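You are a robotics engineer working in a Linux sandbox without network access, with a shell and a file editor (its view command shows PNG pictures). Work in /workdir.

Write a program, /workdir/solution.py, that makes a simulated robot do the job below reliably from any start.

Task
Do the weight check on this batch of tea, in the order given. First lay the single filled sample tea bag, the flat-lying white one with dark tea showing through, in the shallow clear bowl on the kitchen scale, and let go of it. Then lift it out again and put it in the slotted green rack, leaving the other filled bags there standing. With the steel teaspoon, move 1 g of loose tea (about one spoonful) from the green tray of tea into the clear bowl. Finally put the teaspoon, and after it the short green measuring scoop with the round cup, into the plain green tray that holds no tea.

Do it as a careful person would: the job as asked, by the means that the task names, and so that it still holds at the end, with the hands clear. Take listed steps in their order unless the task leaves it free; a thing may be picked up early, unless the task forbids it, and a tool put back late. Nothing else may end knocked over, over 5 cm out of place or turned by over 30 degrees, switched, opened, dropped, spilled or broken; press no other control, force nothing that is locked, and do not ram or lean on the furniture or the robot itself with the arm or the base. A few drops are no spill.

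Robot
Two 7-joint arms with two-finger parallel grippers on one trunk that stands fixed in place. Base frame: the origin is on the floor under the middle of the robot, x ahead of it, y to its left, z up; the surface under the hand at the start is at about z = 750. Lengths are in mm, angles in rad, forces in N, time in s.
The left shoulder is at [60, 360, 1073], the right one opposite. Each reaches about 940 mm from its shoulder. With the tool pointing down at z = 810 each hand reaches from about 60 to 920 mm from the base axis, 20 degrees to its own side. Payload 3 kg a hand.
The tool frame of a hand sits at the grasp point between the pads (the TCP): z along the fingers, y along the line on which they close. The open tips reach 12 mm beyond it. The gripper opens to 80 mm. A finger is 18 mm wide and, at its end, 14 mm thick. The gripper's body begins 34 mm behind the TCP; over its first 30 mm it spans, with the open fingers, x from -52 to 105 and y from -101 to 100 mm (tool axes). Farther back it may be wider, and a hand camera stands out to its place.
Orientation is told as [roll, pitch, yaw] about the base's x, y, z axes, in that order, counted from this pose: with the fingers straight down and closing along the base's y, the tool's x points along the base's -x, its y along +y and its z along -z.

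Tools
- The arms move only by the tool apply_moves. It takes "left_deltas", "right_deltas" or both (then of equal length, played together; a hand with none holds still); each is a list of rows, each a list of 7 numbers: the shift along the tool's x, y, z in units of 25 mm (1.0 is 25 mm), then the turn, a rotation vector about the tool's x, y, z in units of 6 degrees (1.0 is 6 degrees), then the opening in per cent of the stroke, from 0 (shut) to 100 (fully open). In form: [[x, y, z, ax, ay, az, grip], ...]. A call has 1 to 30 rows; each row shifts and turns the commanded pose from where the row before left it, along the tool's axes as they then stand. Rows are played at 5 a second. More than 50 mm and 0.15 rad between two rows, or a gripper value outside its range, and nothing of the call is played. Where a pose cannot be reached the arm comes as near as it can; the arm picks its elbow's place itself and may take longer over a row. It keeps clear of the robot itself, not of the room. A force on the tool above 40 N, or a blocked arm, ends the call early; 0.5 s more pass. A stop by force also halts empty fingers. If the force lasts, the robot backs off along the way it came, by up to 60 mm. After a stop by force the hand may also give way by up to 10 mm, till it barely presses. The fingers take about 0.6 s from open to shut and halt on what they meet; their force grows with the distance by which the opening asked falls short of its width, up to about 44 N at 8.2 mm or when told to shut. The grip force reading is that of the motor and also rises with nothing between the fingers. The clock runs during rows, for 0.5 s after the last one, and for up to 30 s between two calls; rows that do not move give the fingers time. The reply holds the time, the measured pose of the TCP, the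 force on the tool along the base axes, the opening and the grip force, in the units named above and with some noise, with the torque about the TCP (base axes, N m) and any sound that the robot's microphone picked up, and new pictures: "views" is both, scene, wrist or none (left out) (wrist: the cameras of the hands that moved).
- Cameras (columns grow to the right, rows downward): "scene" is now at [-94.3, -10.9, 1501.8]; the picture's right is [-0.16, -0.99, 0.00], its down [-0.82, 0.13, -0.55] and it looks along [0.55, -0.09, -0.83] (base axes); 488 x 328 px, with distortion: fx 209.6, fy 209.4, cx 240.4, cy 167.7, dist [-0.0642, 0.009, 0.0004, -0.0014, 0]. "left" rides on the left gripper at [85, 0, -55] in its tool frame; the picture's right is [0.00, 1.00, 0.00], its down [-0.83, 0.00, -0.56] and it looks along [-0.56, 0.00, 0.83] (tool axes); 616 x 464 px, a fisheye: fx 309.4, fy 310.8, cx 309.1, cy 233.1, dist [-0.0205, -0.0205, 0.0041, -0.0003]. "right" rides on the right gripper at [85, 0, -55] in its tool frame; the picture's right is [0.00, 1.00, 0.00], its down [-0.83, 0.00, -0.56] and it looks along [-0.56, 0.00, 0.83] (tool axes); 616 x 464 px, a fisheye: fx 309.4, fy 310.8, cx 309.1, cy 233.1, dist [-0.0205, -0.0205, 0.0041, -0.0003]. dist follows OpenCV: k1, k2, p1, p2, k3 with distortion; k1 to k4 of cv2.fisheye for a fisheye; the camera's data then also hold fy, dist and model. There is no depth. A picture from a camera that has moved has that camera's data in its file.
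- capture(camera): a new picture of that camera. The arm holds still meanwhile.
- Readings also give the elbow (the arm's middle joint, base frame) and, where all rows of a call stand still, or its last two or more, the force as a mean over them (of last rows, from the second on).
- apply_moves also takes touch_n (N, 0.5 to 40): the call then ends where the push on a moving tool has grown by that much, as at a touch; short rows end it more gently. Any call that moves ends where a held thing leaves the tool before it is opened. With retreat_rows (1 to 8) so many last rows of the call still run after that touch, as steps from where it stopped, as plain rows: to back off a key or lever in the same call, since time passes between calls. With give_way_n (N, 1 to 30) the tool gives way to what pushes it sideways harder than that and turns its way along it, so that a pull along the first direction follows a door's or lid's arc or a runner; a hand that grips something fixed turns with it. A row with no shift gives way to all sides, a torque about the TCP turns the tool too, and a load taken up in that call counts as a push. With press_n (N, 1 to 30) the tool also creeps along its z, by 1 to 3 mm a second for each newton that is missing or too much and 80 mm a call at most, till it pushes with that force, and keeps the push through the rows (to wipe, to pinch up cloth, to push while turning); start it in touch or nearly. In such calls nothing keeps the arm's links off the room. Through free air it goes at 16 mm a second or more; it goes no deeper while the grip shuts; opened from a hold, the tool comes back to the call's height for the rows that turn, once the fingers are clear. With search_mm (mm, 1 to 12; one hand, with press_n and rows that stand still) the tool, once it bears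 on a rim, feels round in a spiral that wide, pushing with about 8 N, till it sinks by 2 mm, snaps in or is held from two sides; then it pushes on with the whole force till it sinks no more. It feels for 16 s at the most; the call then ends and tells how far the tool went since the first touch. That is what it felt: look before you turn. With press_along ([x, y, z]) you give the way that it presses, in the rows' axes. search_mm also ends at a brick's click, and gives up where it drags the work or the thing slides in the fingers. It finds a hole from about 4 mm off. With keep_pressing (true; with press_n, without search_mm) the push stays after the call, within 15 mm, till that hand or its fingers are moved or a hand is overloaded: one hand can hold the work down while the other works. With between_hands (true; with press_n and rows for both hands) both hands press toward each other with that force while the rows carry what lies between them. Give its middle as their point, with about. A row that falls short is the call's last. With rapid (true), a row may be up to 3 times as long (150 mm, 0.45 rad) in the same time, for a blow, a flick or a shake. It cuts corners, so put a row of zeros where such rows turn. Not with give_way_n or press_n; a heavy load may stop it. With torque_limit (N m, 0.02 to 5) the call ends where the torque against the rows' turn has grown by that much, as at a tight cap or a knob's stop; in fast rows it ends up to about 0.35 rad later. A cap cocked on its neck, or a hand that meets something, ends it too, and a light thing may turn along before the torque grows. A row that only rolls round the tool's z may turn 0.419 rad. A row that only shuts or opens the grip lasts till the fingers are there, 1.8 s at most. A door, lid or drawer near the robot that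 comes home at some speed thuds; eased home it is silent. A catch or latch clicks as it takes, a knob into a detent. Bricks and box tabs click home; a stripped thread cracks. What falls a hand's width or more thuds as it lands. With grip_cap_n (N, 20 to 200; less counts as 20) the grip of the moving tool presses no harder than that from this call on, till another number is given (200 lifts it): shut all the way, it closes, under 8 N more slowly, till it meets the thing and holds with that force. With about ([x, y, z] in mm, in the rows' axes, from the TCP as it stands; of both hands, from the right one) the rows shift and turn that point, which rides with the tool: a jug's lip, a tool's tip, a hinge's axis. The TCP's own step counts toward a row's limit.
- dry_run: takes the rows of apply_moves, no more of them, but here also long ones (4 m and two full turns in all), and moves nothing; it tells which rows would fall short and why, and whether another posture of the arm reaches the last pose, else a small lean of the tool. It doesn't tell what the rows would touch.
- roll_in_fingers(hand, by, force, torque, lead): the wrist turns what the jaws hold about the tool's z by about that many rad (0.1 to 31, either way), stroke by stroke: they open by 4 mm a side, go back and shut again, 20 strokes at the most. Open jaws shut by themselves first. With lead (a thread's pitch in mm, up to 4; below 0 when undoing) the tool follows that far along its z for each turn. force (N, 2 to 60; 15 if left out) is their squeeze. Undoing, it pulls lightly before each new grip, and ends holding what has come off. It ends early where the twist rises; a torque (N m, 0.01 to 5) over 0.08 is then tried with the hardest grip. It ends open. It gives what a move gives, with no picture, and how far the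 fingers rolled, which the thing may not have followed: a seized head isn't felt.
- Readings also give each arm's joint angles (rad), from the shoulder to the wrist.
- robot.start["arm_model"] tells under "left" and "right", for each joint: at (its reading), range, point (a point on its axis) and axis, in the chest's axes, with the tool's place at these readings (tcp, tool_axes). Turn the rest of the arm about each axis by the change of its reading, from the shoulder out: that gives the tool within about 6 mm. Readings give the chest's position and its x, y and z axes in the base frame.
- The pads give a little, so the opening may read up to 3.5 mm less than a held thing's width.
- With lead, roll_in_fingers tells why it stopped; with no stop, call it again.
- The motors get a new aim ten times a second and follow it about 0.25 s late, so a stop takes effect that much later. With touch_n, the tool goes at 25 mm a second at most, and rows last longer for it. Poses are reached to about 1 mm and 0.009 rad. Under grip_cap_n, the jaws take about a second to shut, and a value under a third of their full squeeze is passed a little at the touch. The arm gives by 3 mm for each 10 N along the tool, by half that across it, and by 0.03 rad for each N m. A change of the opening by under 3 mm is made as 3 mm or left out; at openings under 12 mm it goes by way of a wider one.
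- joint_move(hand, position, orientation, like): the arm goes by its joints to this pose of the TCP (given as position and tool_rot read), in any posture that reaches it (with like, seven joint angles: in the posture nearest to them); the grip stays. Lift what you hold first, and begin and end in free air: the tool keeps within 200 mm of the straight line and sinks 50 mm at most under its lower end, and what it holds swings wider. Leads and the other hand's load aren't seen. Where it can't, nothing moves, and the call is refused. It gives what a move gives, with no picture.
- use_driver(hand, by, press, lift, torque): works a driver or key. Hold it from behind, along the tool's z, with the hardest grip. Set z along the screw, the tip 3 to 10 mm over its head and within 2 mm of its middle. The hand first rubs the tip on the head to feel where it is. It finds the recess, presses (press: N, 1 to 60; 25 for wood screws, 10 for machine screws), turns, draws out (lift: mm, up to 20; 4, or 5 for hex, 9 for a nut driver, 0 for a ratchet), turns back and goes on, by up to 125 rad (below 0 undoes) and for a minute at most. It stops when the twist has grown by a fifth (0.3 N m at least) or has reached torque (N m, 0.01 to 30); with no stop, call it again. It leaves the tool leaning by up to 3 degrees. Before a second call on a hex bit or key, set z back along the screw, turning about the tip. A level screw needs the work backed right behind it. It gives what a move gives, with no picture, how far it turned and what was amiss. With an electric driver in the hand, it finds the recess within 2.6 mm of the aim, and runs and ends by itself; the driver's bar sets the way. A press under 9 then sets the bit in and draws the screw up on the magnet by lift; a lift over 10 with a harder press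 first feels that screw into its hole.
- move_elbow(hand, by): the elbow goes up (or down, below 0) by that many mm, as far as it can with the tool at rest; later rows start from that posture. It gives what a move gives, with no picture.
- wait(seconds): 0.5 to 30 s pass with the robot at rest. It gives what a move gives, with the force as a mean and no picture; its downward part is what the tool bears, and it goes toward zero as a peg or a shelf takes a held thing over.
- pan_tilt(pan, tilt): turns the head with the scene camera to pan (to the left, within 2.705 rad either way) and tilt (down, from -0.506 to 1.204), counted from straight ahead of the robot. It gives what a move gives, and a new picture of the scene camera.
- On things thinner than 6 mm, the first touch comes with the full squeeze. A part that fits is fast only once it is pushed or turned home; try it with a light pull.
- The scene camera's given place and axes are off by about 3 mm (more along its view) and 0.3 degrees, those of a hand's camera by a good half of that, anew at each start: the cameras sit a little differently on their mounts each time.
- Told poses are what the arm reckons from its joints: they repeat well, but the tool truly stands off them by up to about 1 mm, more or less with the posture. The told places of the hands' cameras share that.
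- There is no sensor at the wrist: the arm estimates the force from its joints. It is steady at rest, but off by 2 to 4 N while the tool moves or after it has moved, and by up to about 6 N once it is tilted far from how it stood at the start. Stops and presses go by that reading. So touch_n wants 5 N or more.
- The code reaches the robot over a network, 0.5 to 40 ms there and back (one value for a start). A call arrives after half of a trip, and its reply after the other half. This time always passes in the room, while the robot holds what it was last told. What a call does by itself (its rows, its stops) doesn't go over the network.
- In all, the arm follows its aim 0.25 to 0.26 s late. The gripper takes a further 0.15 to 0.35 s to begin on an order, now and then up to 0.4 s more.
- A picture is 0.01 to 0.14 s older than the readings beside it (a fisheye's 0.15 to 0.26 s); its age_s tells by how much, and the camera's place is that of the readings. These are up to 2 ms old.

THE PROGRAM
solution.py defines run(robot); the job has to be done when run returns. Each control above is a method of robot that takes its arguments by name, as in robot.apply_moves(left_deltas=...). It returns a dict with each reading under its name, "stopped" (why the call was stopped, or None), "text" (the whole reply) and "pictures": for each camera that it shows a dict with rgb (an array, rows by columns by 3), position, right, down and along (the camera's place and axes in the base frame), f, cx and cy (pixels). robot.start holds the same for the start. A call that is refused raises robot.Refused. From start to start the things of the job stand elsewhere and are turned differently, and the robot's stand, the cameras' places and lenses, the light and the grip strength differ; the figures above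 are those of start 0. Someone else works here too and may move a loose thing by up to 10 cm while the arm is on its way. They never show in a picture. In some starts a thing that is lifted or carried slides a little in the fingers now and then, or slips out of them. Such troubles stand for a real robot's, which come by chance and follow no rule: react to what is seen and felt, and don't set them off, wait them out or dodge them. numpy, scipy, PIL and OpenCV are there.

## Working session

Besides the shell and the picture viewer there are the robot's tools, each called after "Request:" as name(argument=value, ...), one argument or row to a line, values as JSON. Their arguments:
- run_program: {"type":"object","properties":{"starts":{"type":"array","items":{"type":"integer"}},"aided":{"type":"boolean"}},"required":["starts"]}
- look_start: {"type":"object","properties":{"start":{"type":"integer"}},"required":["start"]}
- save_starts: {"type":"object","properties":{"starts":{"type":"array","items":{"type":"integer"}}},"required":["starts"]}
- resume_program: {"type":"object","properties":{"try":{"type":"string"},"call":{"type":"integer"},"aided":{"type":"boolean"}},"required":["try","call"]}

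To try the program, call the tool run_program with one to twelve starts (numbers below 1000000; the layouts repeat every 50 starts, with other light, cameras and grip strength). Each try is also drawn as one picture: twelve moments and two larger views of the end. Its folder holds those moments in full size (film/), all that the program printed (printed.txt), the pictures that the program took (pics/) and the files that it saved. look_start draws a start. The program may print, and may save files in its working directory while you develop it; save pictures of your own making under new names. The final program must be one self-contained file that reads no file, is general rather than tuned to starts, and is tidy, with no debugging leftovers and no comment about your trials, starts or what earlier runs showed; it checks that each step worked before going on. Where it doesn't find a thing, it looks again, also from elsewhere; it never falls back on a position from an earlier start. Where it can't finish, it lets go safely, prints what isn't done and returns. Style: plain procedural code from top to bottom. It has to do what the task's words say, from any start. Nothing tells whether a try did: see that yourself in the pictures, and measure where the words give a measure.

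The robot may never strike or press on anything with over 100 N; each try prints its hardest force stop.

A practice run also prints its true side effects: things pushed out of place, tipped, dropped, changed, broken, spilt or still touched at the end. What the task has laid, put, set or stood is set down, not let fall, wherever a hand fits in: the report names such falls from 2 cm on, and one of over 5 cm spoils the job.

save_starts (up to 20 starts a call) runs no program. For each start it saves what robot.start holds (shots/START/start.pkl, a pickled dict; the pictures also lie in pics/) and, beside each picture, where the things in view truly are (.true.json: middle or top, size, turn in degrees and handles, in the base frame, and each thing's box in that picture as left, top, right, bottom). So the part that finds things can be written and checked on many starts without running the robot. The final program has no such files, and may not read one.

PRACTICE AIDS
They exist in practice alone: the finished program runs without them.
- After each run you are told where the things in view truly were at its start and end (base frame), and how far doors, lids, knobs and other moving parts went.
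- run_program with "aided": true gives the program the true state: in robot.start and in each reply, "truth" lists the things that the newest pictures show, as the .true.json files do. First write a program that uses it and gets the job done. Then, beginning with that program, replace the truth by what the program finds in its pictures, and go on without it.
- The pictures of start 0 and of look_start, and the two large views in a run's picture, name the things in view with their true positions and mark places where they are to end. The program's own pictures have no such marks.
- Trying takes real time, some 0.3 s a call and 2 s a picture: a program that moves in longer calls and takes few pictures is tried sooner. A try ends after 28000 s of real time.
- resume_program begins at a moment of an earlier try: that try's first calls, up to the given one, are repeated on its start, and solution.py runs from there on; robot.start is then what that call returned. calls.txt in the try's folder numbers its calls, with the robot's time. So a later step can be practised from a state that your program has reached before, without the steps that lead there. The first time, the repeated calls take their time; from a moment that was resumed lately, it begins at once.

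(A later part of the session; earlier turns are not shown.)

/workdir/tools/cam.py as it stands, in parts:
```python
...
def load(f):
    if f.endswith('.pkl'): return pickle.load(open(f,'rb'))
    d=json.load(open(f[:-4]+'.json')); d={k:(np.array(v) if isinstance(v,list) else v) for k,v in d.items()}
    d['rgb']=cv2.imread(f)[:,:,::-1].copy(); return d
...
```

```bash
cd /workdir && cut -c1-200 runs/012_start7/log.txt | sed -n 1,140p
```

```text
  15.3   survey (tea tray plain tray rack basket bowl bag spoon scoop) -> None {'tea tray': [698.0, -131.0, 750.0, 1.0], 'plain tray': [691.0, 36.0, 750.0, 4.0], 'rack': [538.0, 260.0, 750.0, -0.0], '
  49.5   calibrate_camera -> None shift [ 2.2  1.4 -0.7] bowl err [-0.5  1. ]
  49.5  persist <function take_stock at 0x7fbd107a8fe0> -> True 
  53.7   spot pic bag [488.1  64.7 750.  179. ] 130 -> ([489.1  68.7 750.  179.4] 0.33) p8 err [-0.9  1.7 -0.6] tilt 93
  53.7     choose_grip bag .. -> grip([30.  8. 17.] spin 210 lean -10 roll 0) 
  57.7     spot pic bag [489.1  68.7 750.  179.4] 120 -> ([488.3  69.2 750.  178.3] 0.30) p9 err [-1.7  2.2 -1.7] tilt 93
  57.7    approach bag .. -> grip([30.  8. 17.] spin 210 lean -10 roll 0) hand [458.8  60.3 821.5  29.7 -10.1  -0.2] open 42.0 f 0 elbow [ 225. -221. 1318.]
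  66.2   pick_up bag .. -> None hand [457.5  62.7 796.3  28.5 -10.1  -0.3] open 1.8 f 24 elbow [ 232. -206. 1304.]
  66.2   choose_drop bowl [(0, 0)] [120 135 150 165 180 195] (-10) (0) -> [ 659.6 -313.   814.5  195.   -10.     0. ] 
  78.9   set_down [ 659.6 -313.   814.5  195.   -10.     0. ] -> None hand [ 659.  -313.   859.   194.8  -10.     0. ] open 31.8 f 0 elbow [ 296. -446. 1282.]
  86.0   spot pic bag [ 628.2 -313.   785.   -15.1] 130 -> ([ 626.9 -309.7  785.   -17.7] 0.41) p11 err [ 1.9  3.3 72.3] tilt None
  86.0  persist <function lay_bag_in_bowl at 0x7fbd107a8720> -> True 
  91.3   spot pic rack [537.5 259.9 750.   -0.1] 130 -> ([540.9 264.3 750.    0.3] 0.20) p12 err [ 2.9 -0.7  0.3] tilt 0
  96.3   spot pic bag [ 626.9 -309.7  785.   -17.7] 130 -> ([ 627.2 -309.7  785.   -17.2] 0.40) p13 err [ 2.2  3.3 72.8] tilt None
  96.3     choose_grip bag .. -> grip([10.  0. 17.] spin 90 lean 0 roll 0) 
 100.4     spot pic bag [ 627.2 -309.7  785.   -17.2] 120 -> ([ 627.3 -314.   785.   -17.4] 0.28) p14 err [ 2.3 -1.  72.6] tilt None
 100.4    approach bag .. -> grip([10.  0. 17.] spin 90 lean 0 roll 0) hand [ 636.8 -312.4  857.1   72.6    0.2    0. ] open 42.0 f 0 elbow [ 265. -393. 1325.]
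 109.3   pick_up bag .. -> None hand [ 636.8 -317.9  831.4   72.6   -0.1    0.2] open 1.8 f 24 elbow [ 278. -398. 1313.]
 109.3   choose_drop rack [(0, -45), (0, -57), (0, -20)] (0) (-10 -14 -18) (0 5 10) -> [538.2 209.3 798.1   0.3 -10.    0. ] 
 120.9   set_down [538.2 209.3 798.1   0.3 -10.    0. ] -> None hand [537.8 209.6 843.    0.2 -10.1   0. ] open 31.8 f 0 elbow [ 257. -148. 1225.]
 122.7   spot pic bag [540.5 220.  776.  -89.8] 130 -> ([540.4 223.9 776.  -87.8] 0.26) p16 err [-0.6 -0.1  2.2] tilt None
 122.7  persist <function put_bag_in_rack at 0x7fbd107a87c0> -> True 
 126.8   spot pic tea tray [ 697.7 -131.3  750.     1.4] 130 -> ([ 703.2 -129.   750.     1.4] 0.29) p17 err [ 1.2  1.  -0.6] tilt 0
 129.5   spot pic plain tray [690.6  35.6 750.    3.5] 130 -> ([691.7  39.  750.    3.4] 0.18) p18 err [0.7 3.  0.4] tilt 0
 132.6   spot pic spoon [503.  -54.7 750.   88.5] 130 -> ([504.5 -51.5 750.   88.1] 0.22) p19 err [0.5 1.5 0.1] tilt 0
 132.6   choose_grip spoon [namespace(offset=array([-15.,   0.,  16.]), spin=180, lean=20, roll=0, opening=30, cap=200, cost=0.0)] -> None 
 132.6      choose_grip spoon .. -> grip([11.  0. 18.] spin 0 lean 0 roll -15) 
 138.6      spot pic spoon [504.5 -51.5 750.   88.1] 120 -> ([503.6 -52.9 750.   87.4] 0.09) p20 err [-0.4  0.1 -0.6] tilt 0
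 138.6     approach spoon .. -> grip([11.  0. 18.] spin 0 lean 0 roll -15) hand [505.3 -40.  822.4  88.   -0.3 -15.1] open 19.6 f 0 elbow [ 245. -275. 1329.]
 143.5     move [array([504.1, -42. , 766. ,  87.4,   0. , -15. ])] -> stopped in row 6 (right hand): the force on the tool changed by as much as was asked; the commanded pose now lies on the row's li
 147.6    pick_up spoon .. -> None hand [504.2 -41.8 799.1  87.3  -0.2 -15. ] open 4.2 f 24 elbow [ 256. -266. 1317.]
 152.1     move [array([481.5, -45.6, 768. ,  42.3,   0. , -15. ])] -> stopped in row 6 (right hand): the force on the tool changed by as much as was asked; the commanded pose now lies on the row's li
 155.0    set_down [481.5 -45.6 768.   42.3   0.  -15. ] -> None hand [481.2 -46.7 814.6  42.1   0.  -14.9] open 18.4 f 0 elbow [ 228. -250. 1331.]
 155.0   shift_spoon pic -> None 
 157.6   spot pic spoon [474.  -53.6 750.   42.1] 130 -> ([475.9 -53.9 750.   44.6] 0.22) p21 err [-0.1  1.1 -1.4] tilt 18
 157.6     choose_grip spoon [namespace(offset=array([-15.,   0.,  16.]), spin=180, lean=20, roll=0, opening=30, cap=200, cost=0.0)] -> grip([-15.   0.  16.] spin 180 lean 20 roll 0) 
 166.3     spot pic spoon [475.9 -53.9 750.   44.6] 120 -> ([476.6 -54.7 750.   44.5] 0.24) p22 err [ 0.6  0.3 -1.5] tilt 18
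 166.3    approach spoon [namespace(offset=array([-15.,   0.,  16.]), spin=180, lean=20, roll=0, opening=30, cap=200, cost=0.0)] -> grip([-15.   0.  16.] spin 180 lean 20 roll 0) hand [464.8 -65.2 821
 174.0   pick_up spoon [namespace(offset=array([-15.,   0.,  16.]), spin=180, lean=20, roll=0, opening=30, cap=200, cost=0.0)] -> None hand [465.3 -65.6 794.2 224.3  19.9  -0.1] open 6.0 f 24 elbow [ 
 176.6   measure_spoon -> [ 0.2 -0.2  1.2] p23 true-mine [-0.3  0.3 -2.2] truetilt 19 mytilt -0.5 open 6.0
 179.5   weigh_by_eye -> 0.09 clumps 1 p24
 187.1   dig 0 82 -> None 
 194.8   pour bowl (0 -15) 1.43 24 56 -> None 
 197.9   weigh_by_eye -> 0.37 clumps 4 p25
 205.3   pour bowl (0 15) 1.43 32 56 -> None 
 208.2   weigh_by_eye -> 0.46 clumps 5 p26
 216.5   pour bowl (-20 0) 1.43 34.50 56 -> None 
 219.1   weigh_by_eye -> 0.28 clumps 3 p27
 226.7   pour bowl (15 0) 1.43 38.50 56 -> None 
 229.7   weigh_by_eye -> 0.28 clumps 3 p28
 237.8   pour bowl (0 -15) 1.43 42.50 56 -> None 
 240.8   weigh_by_eye -> 0.37 clumps 4 p29
 248.8   pour bowl (0 15) 1.43 46.50 56 -> None 
 251.7   weigh_by_eye -> 0.28 clumps 3 p30
 260.5   pour bowl (-20 0) 1.43 50.50 56 -> None 
 263.2   weigh_by_eye -> 0.28 clumps 3 p31
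 272.0   pour bowl (15 0) 1.43 58.50 56 -> None 
 275.1   weigh_by_eye -> 0.28 clumps 3 p32
 283.1   pour tea tray (-40 0) 1.43 66 56 -> None 
 289.9   measure_spoon -> None p35
 296.9   set_down [465.  -64.9 767.1 224.4  19.7  -0.1] -> None hand [464.8 -65.6 811.5 224.5  19.4   0. ] open 18.2 f 0 elbow [ 292. -393. 1300.]
 305.3   spot pic spoon [475.4 -54.2 750.   44.4] 130 -> ([472.3 -46.1 750.   72.4] 0.24) p36 err [0.3 0.9 1.4] tilt 13
 305.3   choose_grip spoon [namespace(offset=array([-15.,   0.,  16.]), spin=180, lean=20, roll=0, opening=30, cap=200, cost=0.0)] -> None 
 305.3      choose_grip spoon .. -> grip([11.  0. 17.] spin 0 lean 0 roll -10) 
 309.2      spot pic spoon [472.3 -46.1 750.   72.4] 120 -> ([471.3 -45.8 750.   72.1] 0.17) p37 err [-0.7  1.2  1.1] tilt 13
 309.2     approach spoon .. -> grip([11.  0. 17.] spin 0 lean 0 roll -10) hand [474.9 -35.5 822.5  72.5   0.  -10. ] open 19.6 f 0 elbow [ 266. -317. 1323.]
 317.1    pick_up spoon .. -> None hand [473.6 -35.2 794.   72.    0.1  -9.9] open 4.4 f 24 elbow [ 284. -312. 1306.]
 323.6    set_down [478.1 -38.1 767.   42.1   0.  -10. ] -> None hand [478.5 -38.2 811.6  41.8   0.  -10.1] open 17.6 f 0 elbow [ 269. -300. 1317.]
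 323.6   shift_spoon pic -> None 
 326.3   spot pic spoon [470.3 -45.2 750.   41.9] 130 -> ([474.3 -48.  750.   39.6] 0.23) p38 err [ 0.3  2.  -1.4] tilt 18
 326.3     choose_grip spoon [namespace(offset=array([-15.,   0.,  16.]), spin=180, lean=20, roll=0, opening=30, cap=200, cost=0.0)] -> grip([-15.   0.  16.] spin 180 lean 20 roll 0) 
 334.9     spot pic spoon [474.3 -48.  750.   39.6] 120 -> ([474.7 -49.3 750.   39.6] 0.22) p39 err [ 0.7  0.7 -1.4] tilt 18
 334.9    approach spoon [namespace(offset=array([-15.,   0.,  16.]), spin=180, lean=20, roll=0, opening=30, cap=200, cost=0.0)] -> grip([-15.   0.  16.] spin 180 lean 20 roll 0) hand [462.7 -57.2 820
 342.8   pick_up spoon [namespace(offset=array([-15.,   0.,  16.]), spin=180, lean=20, roll=0, opening=30, cap=200, cost=0.0)] -> None hand [463.2 -58.8 793.3 219.6  19.6   0. ] open 6.0 f 23 elbow [ 
 345.4   measure_spoon -> [ 0.6 -0.4  1.1] p40 true-mine [-0.6  0.8 -2.2] truetilt 19 mytilt -0.5 open 6.0
 354.5   dig -30 78 -> None 
 361.8   pour bowl (0 -15) 1.43 24 56 -> None 
 364.8   weigh_by_eye -> 0.56 clumps 6 p41
 371.5   pour bowl (0 15) 1.43 32 56 -> None 
 374.4   weigh_by_eye -> 0.65 clumps 7 p42
 381.4   pour bowl (-20 0) 1.43 34.50 56 -> None 
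 384.1   weigh_by_eye -> 1.49 clumps 16 p43
 392.4   pour tea tray (-40 0) 1.43 66 56 -> None 
 399.5   measure_spoon -> None p46
 406.4   set_down [462.8 -58.4 767.4 219.6  19.2   0. ] -> None hand [463.4 -59.4 812.2 219.8  19.4   0.2] open 18.2 f 0 elbow [ 270. -333. 1322.]
 414.5   spot pic spoon [475.1 -50.  750.   39.8] 130 -> ([470.5 -45.4 750.   68.3] 0.20) p47 err [-0.5  0.6  2.3] tilt 13
 414.5   choose_grip spoon [namespace(offset=array([-15.,   0.,  16.]), spin=180, lean=20, roll=0, opening=30, cap=200, cost=0.0)] -> None 
 414.5      choose_grip spoon .. -> grip([11.  0. 17.] spin 0 lean 0 roll -10) 
 418.4      spot pic spoon [470.5 -45.4 750.   68.3] 120 -> ([469.1 -45.4 750.   68.1] 0.13) p48 err [-1.9  0.6  2.1] tilt 13
 418.4     approach spoon .. -> grip([11.  0. 17.] spin 0 lean 0 roll -10) hand [474.1 -35.2 822.   68.2   0.  -10.1] open 19.8 f 0 elbow [ 239. -278. 1334.]
 423.0     move [array([473.2, -35.2, 765. ,  68.1,   0. , -10. ])] -> stopped in row 5 (right hand): the force on the tool changed by as much as was asked; the commanded pose now lies on the row's li
 427.1    pick_up spoon .. -> None hand [473.5 -35.4 798.   68.2   0.  -10.1] open 4.6 f 24 elbow [ 252. -269. 1321.]
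 433.6    set_down [477.3 -38.6 767.   38.2   0.  -10. ] -> None hand [476.4 -39.1 811.4  38.6   0.1  -9.6] open 17.6 f 0 elbow [ 241. -263. 1327.]
 433.6   shift_spoon pic -> None 
 436.3   spot pic spoon [468.6 -45.2 750.   38. ] 130 -> ([469.9 -44.9 750.   39.5] 0.20) p49 err [-0.1  2.1  1.5] tilt 13
 436.3     choose_grip spoon [namespace(offset=array([-15.,   0.,  16.]), spin=180, lean=20, roll=0, opening=30, cap=200, cost=0.0)] -> grip([-15.   0.  16.] spin 180 lean 20 roll 0) 
 444.9     spot pic spoon [469.9 -44.9 750.   39.5] 120 -> ([469.8 -46.2 750.   39.1] 0.13) p50 err [-0.2  0.8  1.1] tilt 13
 444.9    approach spoon [namespace(offset=array([-15.,   0.,  16.]), spin=180, lean=20, roll=0, opening=30, cap=200, cost=0.0)] -> grip([-15.   0.  16.] spin 180 lean 20 roll 0) hand [458.6 -55.3 820
 450.4    move [] -> stopped in row 1 (right hand): the force on the tool passed its limit at 40 N (the readings are from after the stop); the commanded pose is now the measured one hand [458.1 -55.7 
 453.1   pick_up spoon [namespace(offset=array([-15.,   0.,  16.]), spin=180, lean=20, roll=0, opening=30, cap=200, cost=0.0)] -> None hand [457.8 -55.9 794.2 219.1  19.8   0. ] open 6.0 f 24 elbow [ 
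 455.5   measure_spoon -> [ 1.1 -0.9 -1.6] p51 true-mine [-0.  -0.9 -1.7] truetilt 4 mytilt -1.2 open 6.0
 455.5  persist <function dose_tea at 0x7fbd107a8e00> -> True 
 455.5   choose_drop plain tray .. (180) .. (0) -> [713.   12.2 788.  183.4   5.1   0. ] 
 465.9   set_down [713.   12.2 788.  183.4   5.1   0. ] -> None hand [712.2  12.5 833.1 183.3   5.   -0.1] open 18.0 f 0 elbow [ 354. -279. 1190.]
 473.0   spot pic spoon [722.9  13.  753.    3.3] 130 -> ([721.9  10.7 753.   -0.5] 0.07) p53 err [-0.1  0.7 -2.5] tilt 18
 473.0  persist <function stow_spoon at 0x7fbd107a8ea0> -> True 
 475.4   spot pic plain tray [691.7  39.  750.    3.4] 130 -> ([691.9  38.5 750.    3.2] 0.16) p54 err [0.9 2.5 0.2] tilt 0
 480.0   spot pic scoop [ 446.5 -348.9  750.    69.6] 130 -> ([ 446.7 -345.6  750.    70.2] 0.25) p55 err [-0.1  0.3  1.2] tilt 0
 480.0     choose_grip scoop .. -> grip([ 0.  0. 27.] spin 30 lean 0 roll -15) 
 486.4     spot pic scoop [ 446.7 -345.6  750.    70.2] 120 -> ([ 445.8 -348.   750.    68.6] 0.23) p56 err [-1.  -2.  -0.4] tilt 0
 486.4    approach scoop .. -> grip([ 0.  0. 27.] spin 30 lean 0 roll -15) hand [ 446.7 -345.6  831.9  100.     0.1  -15.1] open 67.6 f 0 elbow [ 182. -339. 1375.]
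 494.9   pick_up scoop .. -> None hand [ 447.  -347.8  807.3   98.6    0.   -14.9] open 48.0 f 18 elbow [ 208. -300. 1358.]
 494.9   choose_drop plain tray [(-86, 0), (-76, 0), (-66, 0)] .. [  0  -5   5 -10  10] (0) -> [611.3  29.  783.7  48.2   0.    0. ] 
 506.1   set_down [611.3  29.  783.7  48.2   0.    0. ] -> None hand [610.5  28.  827.4  48.4   0.    0. ] open 59.2 f 0 elbow [ 267. -193. 1262.]
 509.5   spot pic scoop [605.3  32.8 753.   18.4] 130 -> ([569.4 -49.  750.  -83.7] -0.42) p58 err [ -36.4  -82.4 -101.7] tilt 0
 544.1   survey ['scoop'] !! Mishap('the scoop cannot be found')
 550.7   recover -> None hand [ 480.  -449.2  959.6   -0.    15.    -0.2] open 80.0 f 0 elbow [ 122. -384. 1393.]
 555.2   spot pic plain tray [691.9  38.5 750.    3.2] 130 -> ([692.1  38.1 750.    3.1] 0.16) p70 err [1.1 2.1 0.1] tilt 0
 592.0   survey ['scoop'] !! Mishap('the scoop cannot be found')
 598.8   recover -> None hand [ 479.7 -447.9  960.7   -0.5   14.9   -0.2] open 80.0 f 0 elbow [ 121. -384. 1393.]
 603.3   spot pic plain tray [692.1  38.1 750.    3.1] 130 -> ([692.   38.1 750.    3.4] 0.16) p82 err [1.  2.1 0.4] tilt 0
 639.4   survey ['scoop'] !! Mishap('the scoop cannot be found')
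 646.4   recover -> None hand [ 480.2 -450.   960.    -0.    15.1   -0.2] open 80.0 f 0 elbow [ 122. -384. 1393.]
 651.0   spot pic plain tray [692.   38.1 750.    3.4] 130 -> ([692.2  38.  750.    3.1] 0.16) p94 err [1.2 2.  0.1] tilt 0
 688.3   survey ['scoop'] !! Mishap('the scoop cannot be found')
 695.5   recover -> None hand [ 480.3 -450.1  959.9    0.1   15.    -0.2] open 80.0 f 0 elbow [ 122. -384. 1393.]
 700.2   spot pic plain tray [692.2  38.  750.    3.1] 130 -> ([691.8  38.2 750.    3.2] 0.16) p106 err [0.8 2.2 0.2] tilt 0
 735.0   survey ['scoop'] !! Mishap('the scoop cannot be found')
 741.8   recover -> None hand [ 480.3 -450.1  960.3    0.    14.7   -0.3] open 80.0 f 0 elbow [ 121. -385. 1393.]
 746.3   spot pic plain tray [691.8  38.2 750.    3.2] 130 -> ([692.1  38.3 750.    3.2] 0.16) p118 err [1.1 2.3 0.2] tilt 0
 781.1   survey ['scoop'] !! Mishap('the scoop cannot be found')
 787.6   recover -> None hand [ 480.1 -449.6  959.1   -0.2   15.    -0.1] open 80.0 f 0 elbow [ 122. -385. 1393.]
 787.6  persist <function stow_scoop at 0x7fbd107a8f40> -> False 
```

```bash
cd /workdir && cat tools/plan.py; cat tools/vt.py | head -50; cat tools/pk.py; cat tools/cnt.py
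```

```text
# offline: planner feasibility on the 20 known layouts
import json,glob,sys,time
exec(''.join(open(f).read() for f in sorted(glob.glob('src/[a-f]_*.py'))))
np.set_printoptions(precision=0,suppress=True,linewidth=200)
NAME={'tea tray':'tea tray','plain tray':'bright green tray','rack':'slotted rack','basket':'pink basket','bowl':'weighing bowl','bag':'sample tea bag','spoon':'teaspoon','scoop':'measuring scoop'}
def reachable(job,goal): return True
def layout(s):
    d={}
    for f in glob.glob(f'shots/{s}/pics/*.true.json'):
        for t in json.load(open(f))['things']: d.setdefault(t['name'],t)
    th={}
    for k,n in NAME.items():
        if n not in d: continue
        t=d[n]; c=np.array([*t['centre'][:2],750,t['yaw']],float)
        if k in CONTAINERS: c[3]+=90
        if k=='bag': c[3]-=90
        if k=='rack': c[0]-=163
        if k=='scoop': c[:3]=placed(c,[-11.7,0,0])
        th[k]=c
    if 'basket' not in th: th['basket']=th['tea tray']*[1,1,1,0]+[-55,-332,0,-1]
    return th
def G(g): return g and '%s s%d l%d r%d'%(g.offset[:2],g.spin,g.lean,g.roll)
def hold(job,k,g):
    job.held,job.grip=k,g; job.load=in_tool(g,UNDERSIDE[k]); del job.things[k]
def drop(job,*a):
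    try: h=choose_drop(job,*a)
    except Mishap as e: print('   !!',e); return None
    job.things[job.held]=pose_of_held(job,h); return h
if __name__=='__main__':
  for s in range(20):
    t0=time.time(); job=SimpleNamespace(things=layout(s),held=None)
    g=choose_grip(job,'bag',BAG_GRIPS); hold(job,'bag',g); h1=drop(job,'bowl',[(0,0)],range(-45,136,15),(g.lean,),(0,))
    g2=choose_grip(job,'bag',BAG_GRIPS_FOR_RACK); hp=hand_for(job.things['bag'],g2); hold(job,'bag',g2); h2=drop(job,'rack',[(0, -45), (0, -57), (0, -20)], (0,), (-10, -14, -18), (0, 5, 10,-5,-10))
    if s<4: print(s,'bag',G(g),h1,G(g2),hp,h2,stretch(h2))
    g=choose_grip(job,'spoon',SPOON_GRIP); n=None if g else choose_grip(job,'spoon',SPOON_NECK_GRIPS)
    w=hand_for(job.things['spoon'],SPOON_GRIP[0]); tw=w[3]-easy_yaw(w)
    hold(job,'spoon',SPOON_GRIP[0]); h3=drop(job,'plain tray',[(x,-28) for x in range(30,-41,-10)],(180,),np.arange(-16,21,2),(0,))
    c=choose_grip(job,'scoop',SCOOP_GRIPS); h4=None
    if c: hold(job,'scoop',c); h4=drop(job,'plain tray',[(-86, 0), (-76, 0), (-66, 0)], [*range(-45, 46, 15), *range(135, 226, 15)],c.lean+np.array([0,-5,5,-10,10]),(0,))
    o=np.r_[job.things['plain tray'][:2],0,0,0,0]
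    print(s,'spoon',bool(g),'twist %d'%tw,G(n),h3 if h3 is None else h3-o,'scoop',G(c),h4 if h4 is None else h4-o,'%.0fs'%(time.time()-t0))
import sys,time,pickle,glob,numpy as np
exec(open('src/a_head.py').read()+open('src/b_vision.py').read())
np.set_printoptions(precision=1,suppress=True,linewidth=200)
NAME={'tea tray':'tea tray','plain tray':'bright green tray','rack':'slotted rack','basket':'pink basket','bowl':'weighing bowl','bag':'sample tea bag','spoon':'teaspoon','scoop':'measuring scoop'}
def truepose(tr,k):
    for t in tr or []:
        if t['name']==NAME[k]:
            c=np.array([*t['centre'][:2],750,t.get('yaw',0)],float)
            if k in('tea tray','plain tray','rack','basket','bag','bowl'): c[3]+=90
            if k=='rack': c[0]-=163
            if k=='scoop': c[:3]=placed(c,[-11.7,0,0])
            return c
def ld(f):
    p=pickle.load(open(f,'rb')); h=p.get('side') or ('left' if 'surveyL' in f else 'right')
    p['maps']=colour_maps(p,p['last'][h+'_opening']); return p
if __name__=='__main__':
  for s in sys.argv[1].split(','):
    d=glob.glob(f'runs/0[01][09]_start{s}')[-1]
    P={f.split('_')[-1][:-4]:ld(f) for f in sorted(glob.glob(d+'/p*.pkl'))[:10]}
    for k in sys.argv[2].split(','):
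        tp=[truepose(p['truth'],k) for p in P.values()]; tp=[t for t in tp if t is not None][0]
        out=[]
        close={'tea tray':'tea','plain tray':'plain','basket':'bowl'}.get(k,k)
        for n in ('surveyL','surveyM','surveyR',close):
            if n not in P: continue
            p=P[n]; t0=time.time()
            pose,sc=search(p,k,p['position'][:2]+[100,0] if n!=close else tp,330 if n!=close else 130)
            e=pose-tp; e[3]=wrap(e[3],SHAPES[k][1])
            out.append('%s %.2f %s'%(n[-4:],sc,'(%.1f %.1f %.1f)'%tuple(e[[0,1,3]]) if np.hypot(*e[:2])<20 else 'far'))
        print(s,k.ljust(10),' | '.join(out),'%.1fs'%(time.time()-t0))
import sys,pickle,cv2,numpy as np
# pk.py out cols scale pkl...
out,cols,scale=sys.argv[1],int(sys.argv[2]),float(sys.argv[3]); fs=sys.argv[4:]
ims=[pickle.load(open(f,'rb'))['rgb'][:,:,::-1].copy() for f in fs]
h=max(i.shape[0] for i in ims);w=max(i.shape[1] for i in ims)
rows=(len(ims)+cols-1)//cols
M=np.zeros((rows*h,cols*w,3),np.uint8)
for k,i in enumerate(ims):
    cv2.putText(i,fs[k][-30:],(4,16),0,0.55,(0,255,255),1)
    M[k//cols*h:k//cols*h+i.shape[0],k%cols*w:k%cols*w+i.shape[1]]=i
if scale!=1: M=cv2.resize(M,None,fx=scale,fy=scale,interpolation=cv2.INTER_AREA if scale<1 else cv2.INTER_CUBIC)
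cv2.imwrite(out,M)
import sys; sys.path.insert(0,'tools')
from vt import *
def tea_area(picture, bowl):
    steps = np.arange(-76, 76.1, 0.5)
    points = lattice(steps, steps, [0]).reshape(len(steps), len(steps), 3)
    radius = np.hypot(points[..., 0], points[..., 1])
    points[..., 2] = np.interp(radius, [45, 60, 70, 79], [37, 44, 55, 70])
    light = sample(picture, picture['rgb'].mean(axis=2).astype(np.float32), points + bowl[:3])
    blank = cv2.medianBlur(cv2.morphologyEx(light, cv2.MORPH_CLOSE, np.ones((45, 45))).astype(np.uint8), 21) + 1.0
    dark = ramp(light / blank, 0.85, 0.4)
    return light, dark, radius
ims=[]
for f in sys.argv[1:]:
    p=ld(f); b=truepose(p['truth'],'bowl'); b,sc=sharpen(p,'bowl',b)
    light,dark,r=tea_area(p,b); ok=(r<68)&(np.arange(-76,76.1,.5)[None,:]<50)
    A=(dark*ok).sum()/4
    im=np.repeat(light[...,None],3,2).astype(np.uint8); im[...,2]=np.where(ok,im[...,2],0)
    cv2.putText(im,'%s %.0f'%(f[-21:-4],A),(2,14),0,0.5,(0,0,255),1); ims.append(im)
while len(ims)%6: ims.append(ims[0]*0)
cv2.imwrite('view/a.png',np.vstack([np.hstack(ims[i:i+6]) for i in range(0,len(ims),6)]))
```

```bash
cd /workdir && python3 tools/pk.py view/a.png 4 0.7 runs/012_start7/p02[4-9]*.pkl runs/012_start7/p03[0-5]*.pkl; python3 tools/pk.py view/b.png 3 0.9 runs/012_start7/p04[0-6]*.pkl runs/012_start7/p05[1-3]*.pkl runs/012_start7/p058*.pkl
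```

```text
(no output)
```

View /workdir/view/a.png

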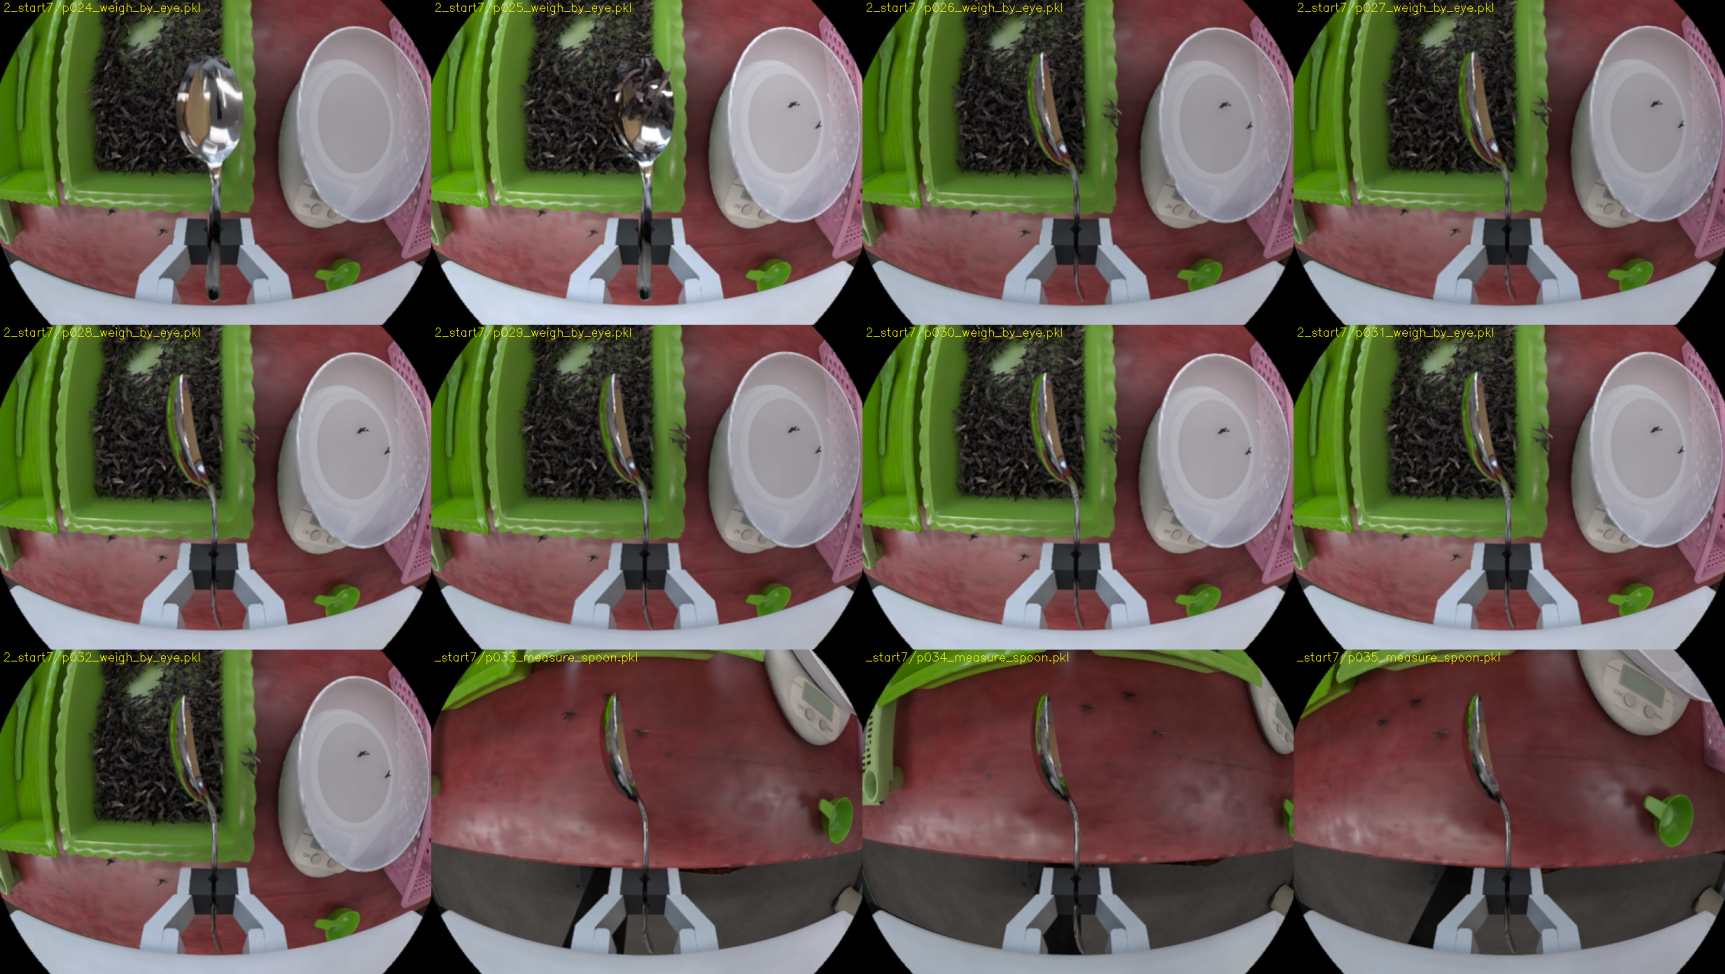

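View /workdir/view/b.png

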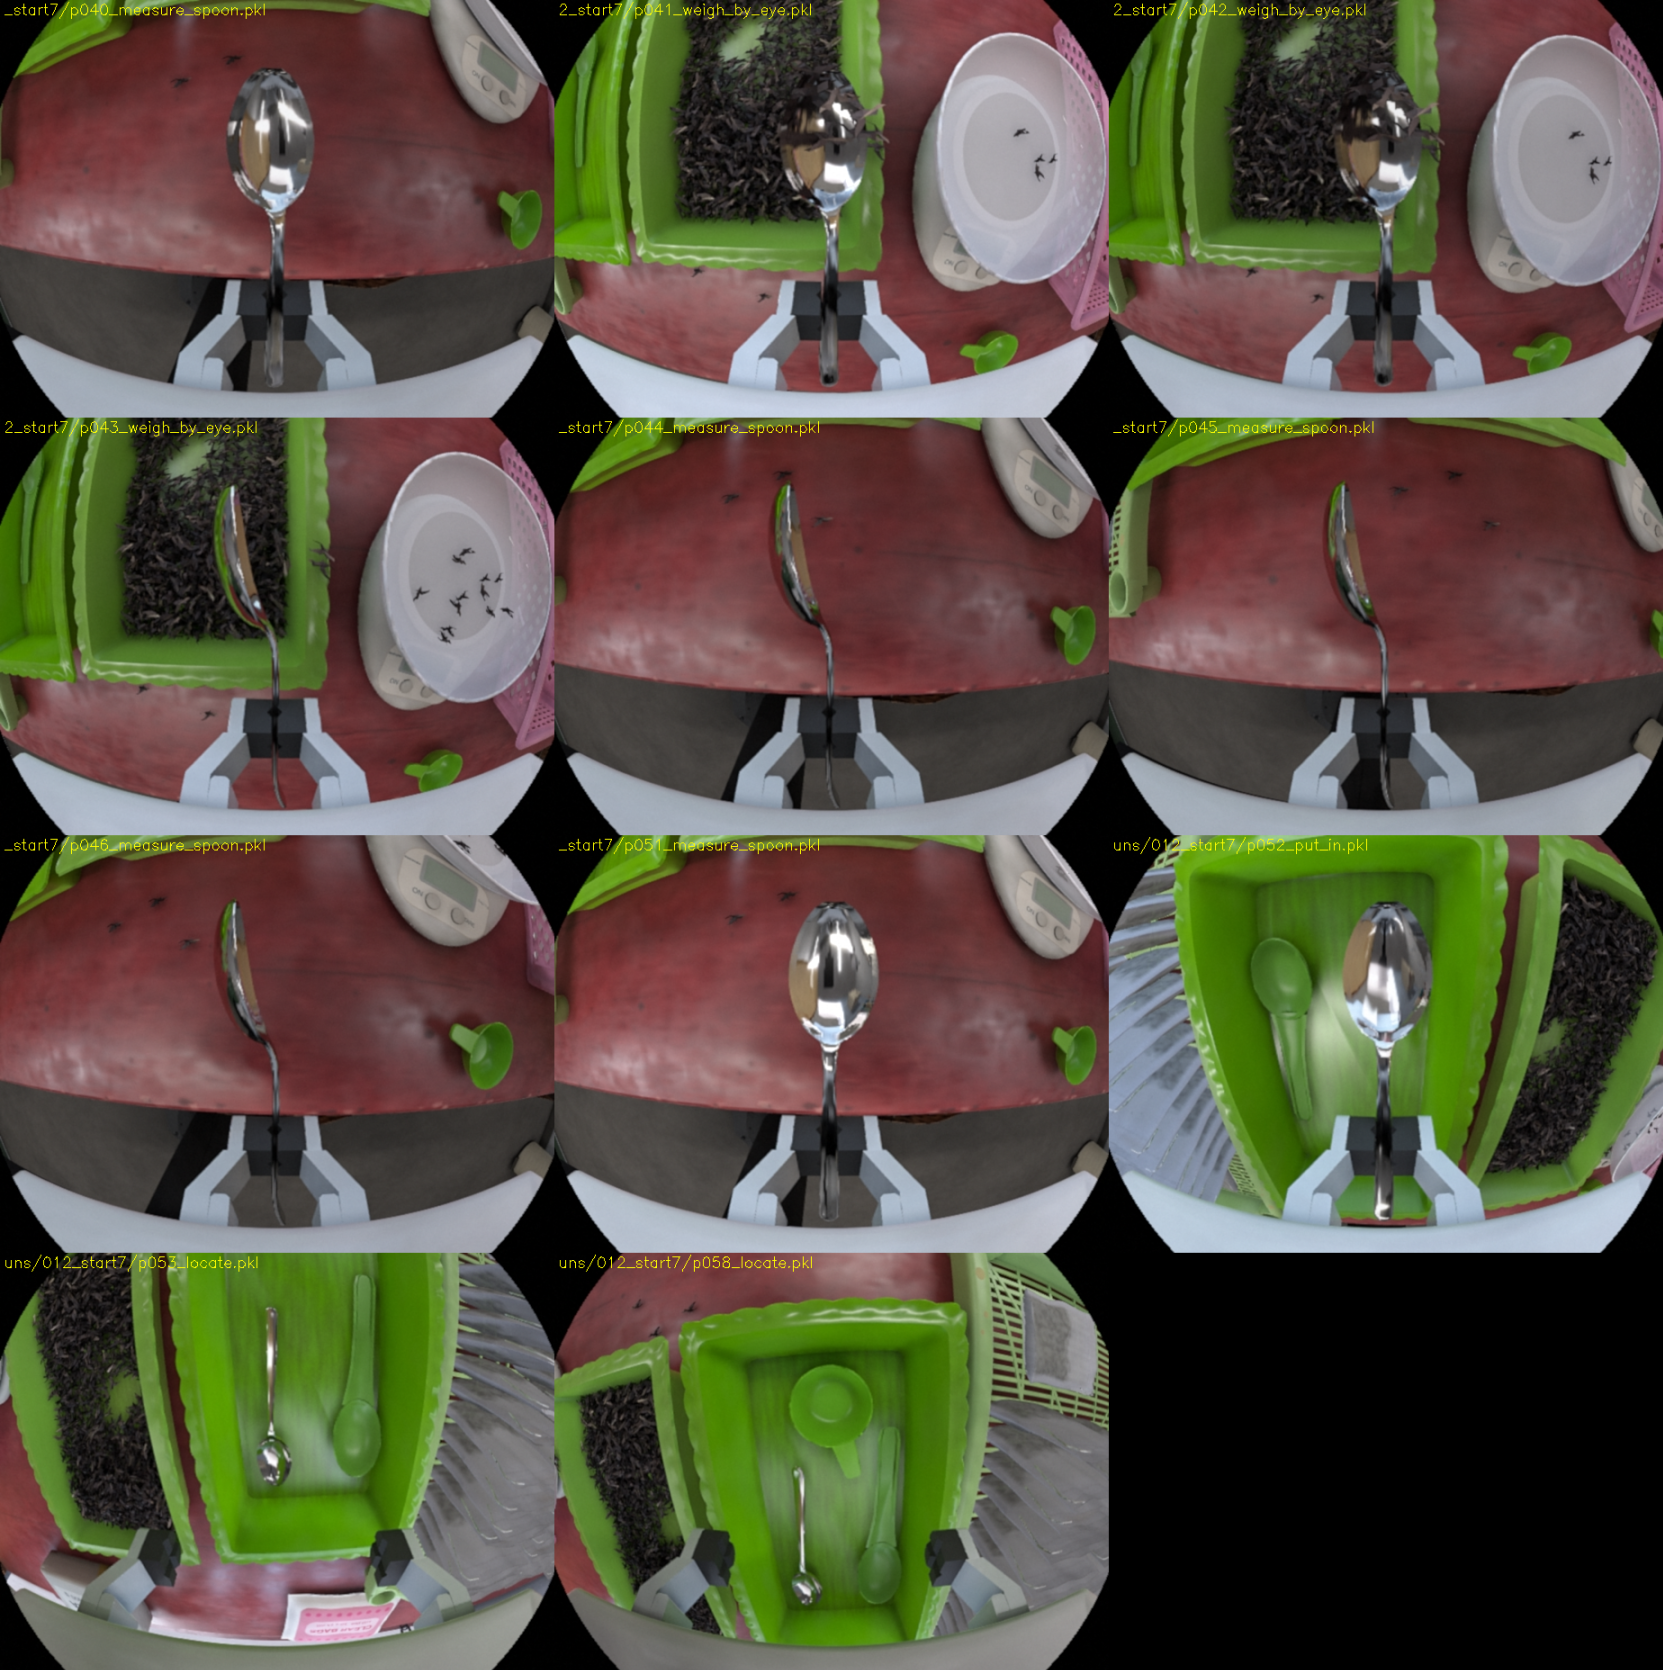

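```bash
cd /workdir && cat > tools/sp.py <<'E'
import sys,pickle,glob,numpy as np
np.set_printoptions(precision=1,suppress=True,linewidth=200)
for d in sys.argv[1:]:
    print(d)
    for f in sorted(glob.glob(d+'/p*.pkl')):
        if not any(k in f for k in('weigh','measure')): continue
        p=pickle.load(open(f,'rb')); l=p['last']; t=[t for t in p['truth'] or [] if t['name']=='teaspoon']
        print(f.split('/')[-1][:9],'t %.0f open %.1f f %.1f'%(l['t'],l['right_opening'],l['right_finger_force']), {k:v for k,v in t[0].items() if k in('centre','yaw','tilt','size')} if t else None)
E
python3 tools/sp.py runs/012_start7 runs/012_start0 runs/012_start1; grep -E "dig|pour|weigh|measure|move|recover|pick_up sp|!!" runs/012_start0/log.txt | cut -c1-210 | head -50
```

```text
runs/012_start7
p023_meas t 177 open 6.0 f 24.0 {'centre': [442.0, -135.0, 833.0], 'size': [140.0, 29.0, 14.0], 'yaw': 3.0, 'tilt': 19}
p024_weig t 180 open 6.0 f 24.1 {'centre': [580.0, -183.0, 855.0], 'size': [140.0, 29.0, 14.0], 'yaw': 3.0, 'tilt': 20}
p025_weig t 198 open 6.0 f 23.7 {'centre': [580.0, -183.0, 855.0], 'size': [140.0, 29.0, 14.0], 'yaw': 3.0, 'tilt': 21}
p026_weig t 208 open 2.2 f 24.4 {'centre': [580.0, -180.0, 858.0], 'size': [140.0, 29.0, 14.0], 'yaw': 11.0, 'tilt': 92}
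p027_weig t 219 open 2.2 f 23.6 {'centre': [579.0, -181.0, 858.0], 'size': [140.0, 29.0, 14.0], 'yaw': 12.0, 'tilt': 91}
p028_weig t 230 open 2.2 f 23.9 {'centre': [582.0, -181.0, 858.0], 'size': [140.0, 29.0, 14.0], 'yaw': 11.0, 'tilt': 91}
p029_weig t 241 open 2.2 f 24.1 {'centre': [583.0, -181.0, 857.0], 'size': [140.0, 29.0, 14.0], 'yaw': 11.0, 'tilt': 91}
p030_weig t 252 open 2.2 f 24.1 {'centre': [583.0, -181.0, 859.0], 'size': [140.0, 29.0, 14.0], 'yaw': 11.0, 'tilt': 91}
p031_weig t 263 open 2.2 f 24.5 {'centre': [583.0, -181.0, 858.0], 'size': [140.0, 29.0, 14.0], 'yaw': 11.0, 'tilt': 91}
p032_weig t 275 open 2.2 f 24.2 {'centre': [583.0, -180.0, 856.0], 'size': [140.0, 29.0, 14.0], 'yaw': 11.0, 'tilt': 91}
p033_meas t 286 open 2.2 f 23.4 {'centre': [447.0, -133.0, 834.0], 'size': [140.0, 29.0, 14.0], 'yaw': 11.0, 'tilt': 92}
p034_meas t 288 open 2.2 f 24.2 {'centre': [444.0, -64.0, 836.0], 'size': [140.0, 29.0, 14.0], 'yaw': 11.0, 'tilt': 92}
p035_meas t 290 open 2.2 f 24.3 {'centre': [448.0, -184.0, 835.0], 'size': [140.0, 29.0, 14.0], 'yaw': 11.0, 'tilt': 92}
p040_meas t 345 open 6.0 f 24.0 {'centre': [442.0, -135.0, 834.0], 'size': [140.0, 29.0, 14.0], 'yaw': 3.0, 'tilt': 19}
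p041_weig t 365 open 6.0 f 24.9 {'centre': [579.0, -182.0, 856.0], 'size': [140.0, 29.0, 14.0], 'yaw': 3.0, 'tilt': 20}
p042_weig t 374 open 6.0 f 24.0 {'centre': [580.0, -182.0, 855.0], 'size': [140.0, 29.0, 14.0], 'yaw': 3.0, 'tilt': 21}
p043_weig t 384 open 2.2 f 23.8 {'centre': [579.0, -180.0, 858.0], 'size': [140.0, 29.0, 14.0], 'yaw': 12.0, 'tilt': 93}
p044_meas t 395 open 2.2 f 24.0 {'centre': [442.0, -135.0, 836.0], 'size': [140.0, 29.0, 14.0], 'yaw': 11.0, 'tilt': 91}
p045_meas t 397 open 2.2 f 23.9 {'centre': [441.0, -63.0, 836.0], 'size': [140.0, 29.0, 14.0], 'yaw': 11.0, 'tilt': 92}
p046_meas t 400 open 2.2 f 24.0 {'centre': [445.0, -184.0, 836.0], 'size': [140.0, 29.0, 14.0], 'yaw': 11.0, 'tilt': 92}
p051_meas t 456 open 6.0 f 24.0 {'centre': [444.0, -136.0, 834.0], 'size': [140.0, 29.0, 14.0], 'yaw': 0.0, 'tilt': 4}
runs/012_start0
p025_meas t 183 open 5.9 f 44.3 {'centre': [492.0, -86.0, 833.0], 'size': [140.0, 29.0, 14.0], 'yaw': 2.0, 'tilt': 4}
p026_weig t 186 open 5.9 f 44.3 {'centre': [630.0, -133.0, 854.0], 'size': [140.0, 29.0, 14.0], 'yaw': 2.0, 'tilt': 4}
p027_weig t 205 open 5.9 f 43.6 {'centre': [628.0, -133.0, 853.0], 'size': [140.0, 29.0, 14.0], 'yaw': 2.0, 'tilt': 2}
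p028_meas t 216 open 5.9 f 43.8 {'centre': [491.0, -88.0, 832.0], 'size': [140.0, 29.0, 14.0], 'yaw': 2.0, 'tilt': 5}
runs/012_start1
p021_meas t 154 open 6.3 f 27.2 {'centre': [543.0, -85.0, 833.0], 'size': [140.0, 29.0, 14.0], 'yaw': 1.0, 'tilt': 0}
p022_weig t 157 open 6.2 f 27.3 {'centre': [679.0, -132.0, 854.0], 'size': [140.0, 29.0, 14.0], 'yaw': 1.0, 'tilt': 2}
p023_weig t 175 open 6.2 f 27.2 {'centre': [681.0, -132.0, 854.0], 'size': [140.0, 29.0, 14.0], 'yaw': 1.0, 'tilt': 2}
p024_weig t 185 open 6.3 f 26.6 {'centre': [680.0, -132.0, 854.0], 'size': [140.0, 29.0, 14.0], 'yaw': 0.0, 'tilt': 2}
p025_weig t 195 open 6.3 f 26.9 {'centre': [680.0, -132.0, 854.0], 'size': [140.0, 29.0, 14.0], 'yaw': 1.0, 'tilt': 2}
p026_weig t 205 open 6.3 f 26.5 {'centre': [680.0, -132.0, 854.0], 'size': [140.0, 29.0, 14.0], 'yaw': 1.0, 'tilt': 2}
p027_weig t 216 open 6.3 f 27.0 {'centre': [681.0, -132.0, 853.0], 'size': [140.0, 29.0, 14.0], 'yaw': 0.0, 'tilt': 2}
p028_weig t 226 open 6.3 f 26.8 {'centre': [680.0, -131.0, 853.0], 'size': [140.0, 29.0, 14.0], 'yaw': 1.0, 'tilt': 2}
p029_weig t 236 open 6.3 f 27.4 {'centre': [682.0, -132.0, 853.0], 'size': [140.0, 29.0, 14.0], 'yaw': 0.0, 'tilt': 2}
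p030_weig t 247 open 6.3 f 27.2 {'centre': [681.0, -132.0, 854.0], 'size': [140.0, 29.0, 14.0], 'yaw': 1.0, 'tilt': 2}
p031_weig t 259 open 6.2 f 26.7 {'centre': [682.0, -132.0, 853.0], 'size': [140.0, 29.0, 14.0], 'yaw': 1.0, 'tilt': 2}
p032_meas t 272 open 6.2 f 26.9 {'centre': [542.0, -84.0, 831.0], 'size': [140.0, 29.0, 14.0], 'yaw': 1.0, 'tilt': 3}
 151.8    move [array([ 469. , -100.4,  795.2,   87.6,   20. ,    0.3])] -> stopped in row 3 (right hand): the held thing left the tool; the commanded pose is now the measured one hand [ 469.3 -100.7  794.6   8
 151.8   pick_up spoon [namespace(offset=array([-15.,   0.,  16.]), spin=180, lean=20, roll=0, opening=30, cap=200, cost=0.0)] !! Mishap('stopped in row 3 (right hand): the held thing left the tool; the command
 155.5   recover -> None hand [ 469.  -100.4  834.5   87.6   19.9    0.3] open 30.1 f 0 elbow [ 226. -278. 1342.]
 179.1   pick_up spoon [namespace(offset=array([-15.,   0.,  16.]), spin=180, lean=20, roll=0, opening=30, cap=200, cost=0.0)] -> None hand [468.3 -96.5 793.8  86.1  19.6   0.1] open 5.9 f 44 elbow [ 248. -263.
 183.2   measure_spoon -> [-0.1 -2.8  0.3] p25 true-mine [-0.3 -0.5 -0.7] truetilt 4 mytilt -2.8 open 5.9
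 186.1   weigh_by_eye -> 0.28 clumps 3 p26
 194.1   dig 0 82 -> None 
 201.5   pour bowl (0 -15) 1.38 24 56 -> None 
 204.6   weigh_by_eye -> 0.93 clumps 10 p27
 213.2   pour tea tray (-70 0) -28.62 66 56 -> None 
 215.8   measure_spoon -> [-1.4 -1.1  0.2] p28 true-mine [ 0.3  0.3 -0.8] truetilt 5 mytilt 1.9 open 5.9
 260.0    move [array([664.6,  83.1, 781. ,  48. ,   0. ,   0. ])] -> stopped in row 6 (right hand): the force on the tool changed by as much as was asked; the commanded pose now lies on the row's line, as far 
 302.2   survey ['scoop'] !! Mishap('the scoop cannot be found')
 308.3   recover -> None hand [ 480.4 -450.   960.1   -0.2   15.1   -0.2] open 80.1 f 0 elbow [ 124. -376. 1393.]
 347.6   survey ['scoop'] !! Mishap('the scoop cannot be found')
 353.6   recover -> None hand [ 480.  -449.6  959.7   -0.1   14.8   -0.1] open 80.1 f 0 elbow [ 123. -376. 1393.]
 395.1   survey ['scoop'] !! Mishap('the scoop cannot be found')
 401.8   recover -> None hand [ 480.3 -450.1  960.3    0.3   14.7    0.3] open 80.1 f 0 elbow [ 123. -376. 1393.]
 445.0   survey ['scoop'] !! Mishap('the scoop cannot be found')
 451.6   recover -> None hand [ 480.5 -450.1  959.7   -0.1   14.9    0.1] open 80.1 f 0 elbow [ 124. -376. 1393.]
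 494.6   survey ['scoop'] !! Mishap('the scoop cannot be found')
 500.9   recover -> None hand [ 480.2 -448.9  959.7    0.1   15.1    0.1] open 80.1 f 0 elbow [ 124. -376. 1393.]
 542.2   survey ['scoop'] !! Mishap('the scoop cannot be found')
 548.9   recover -> None hand [ 479.9 -449.3  959.8   -0.1   15.1    0.2] open 80.1 f 0 elbow [ 124. -376. 1393.]
```

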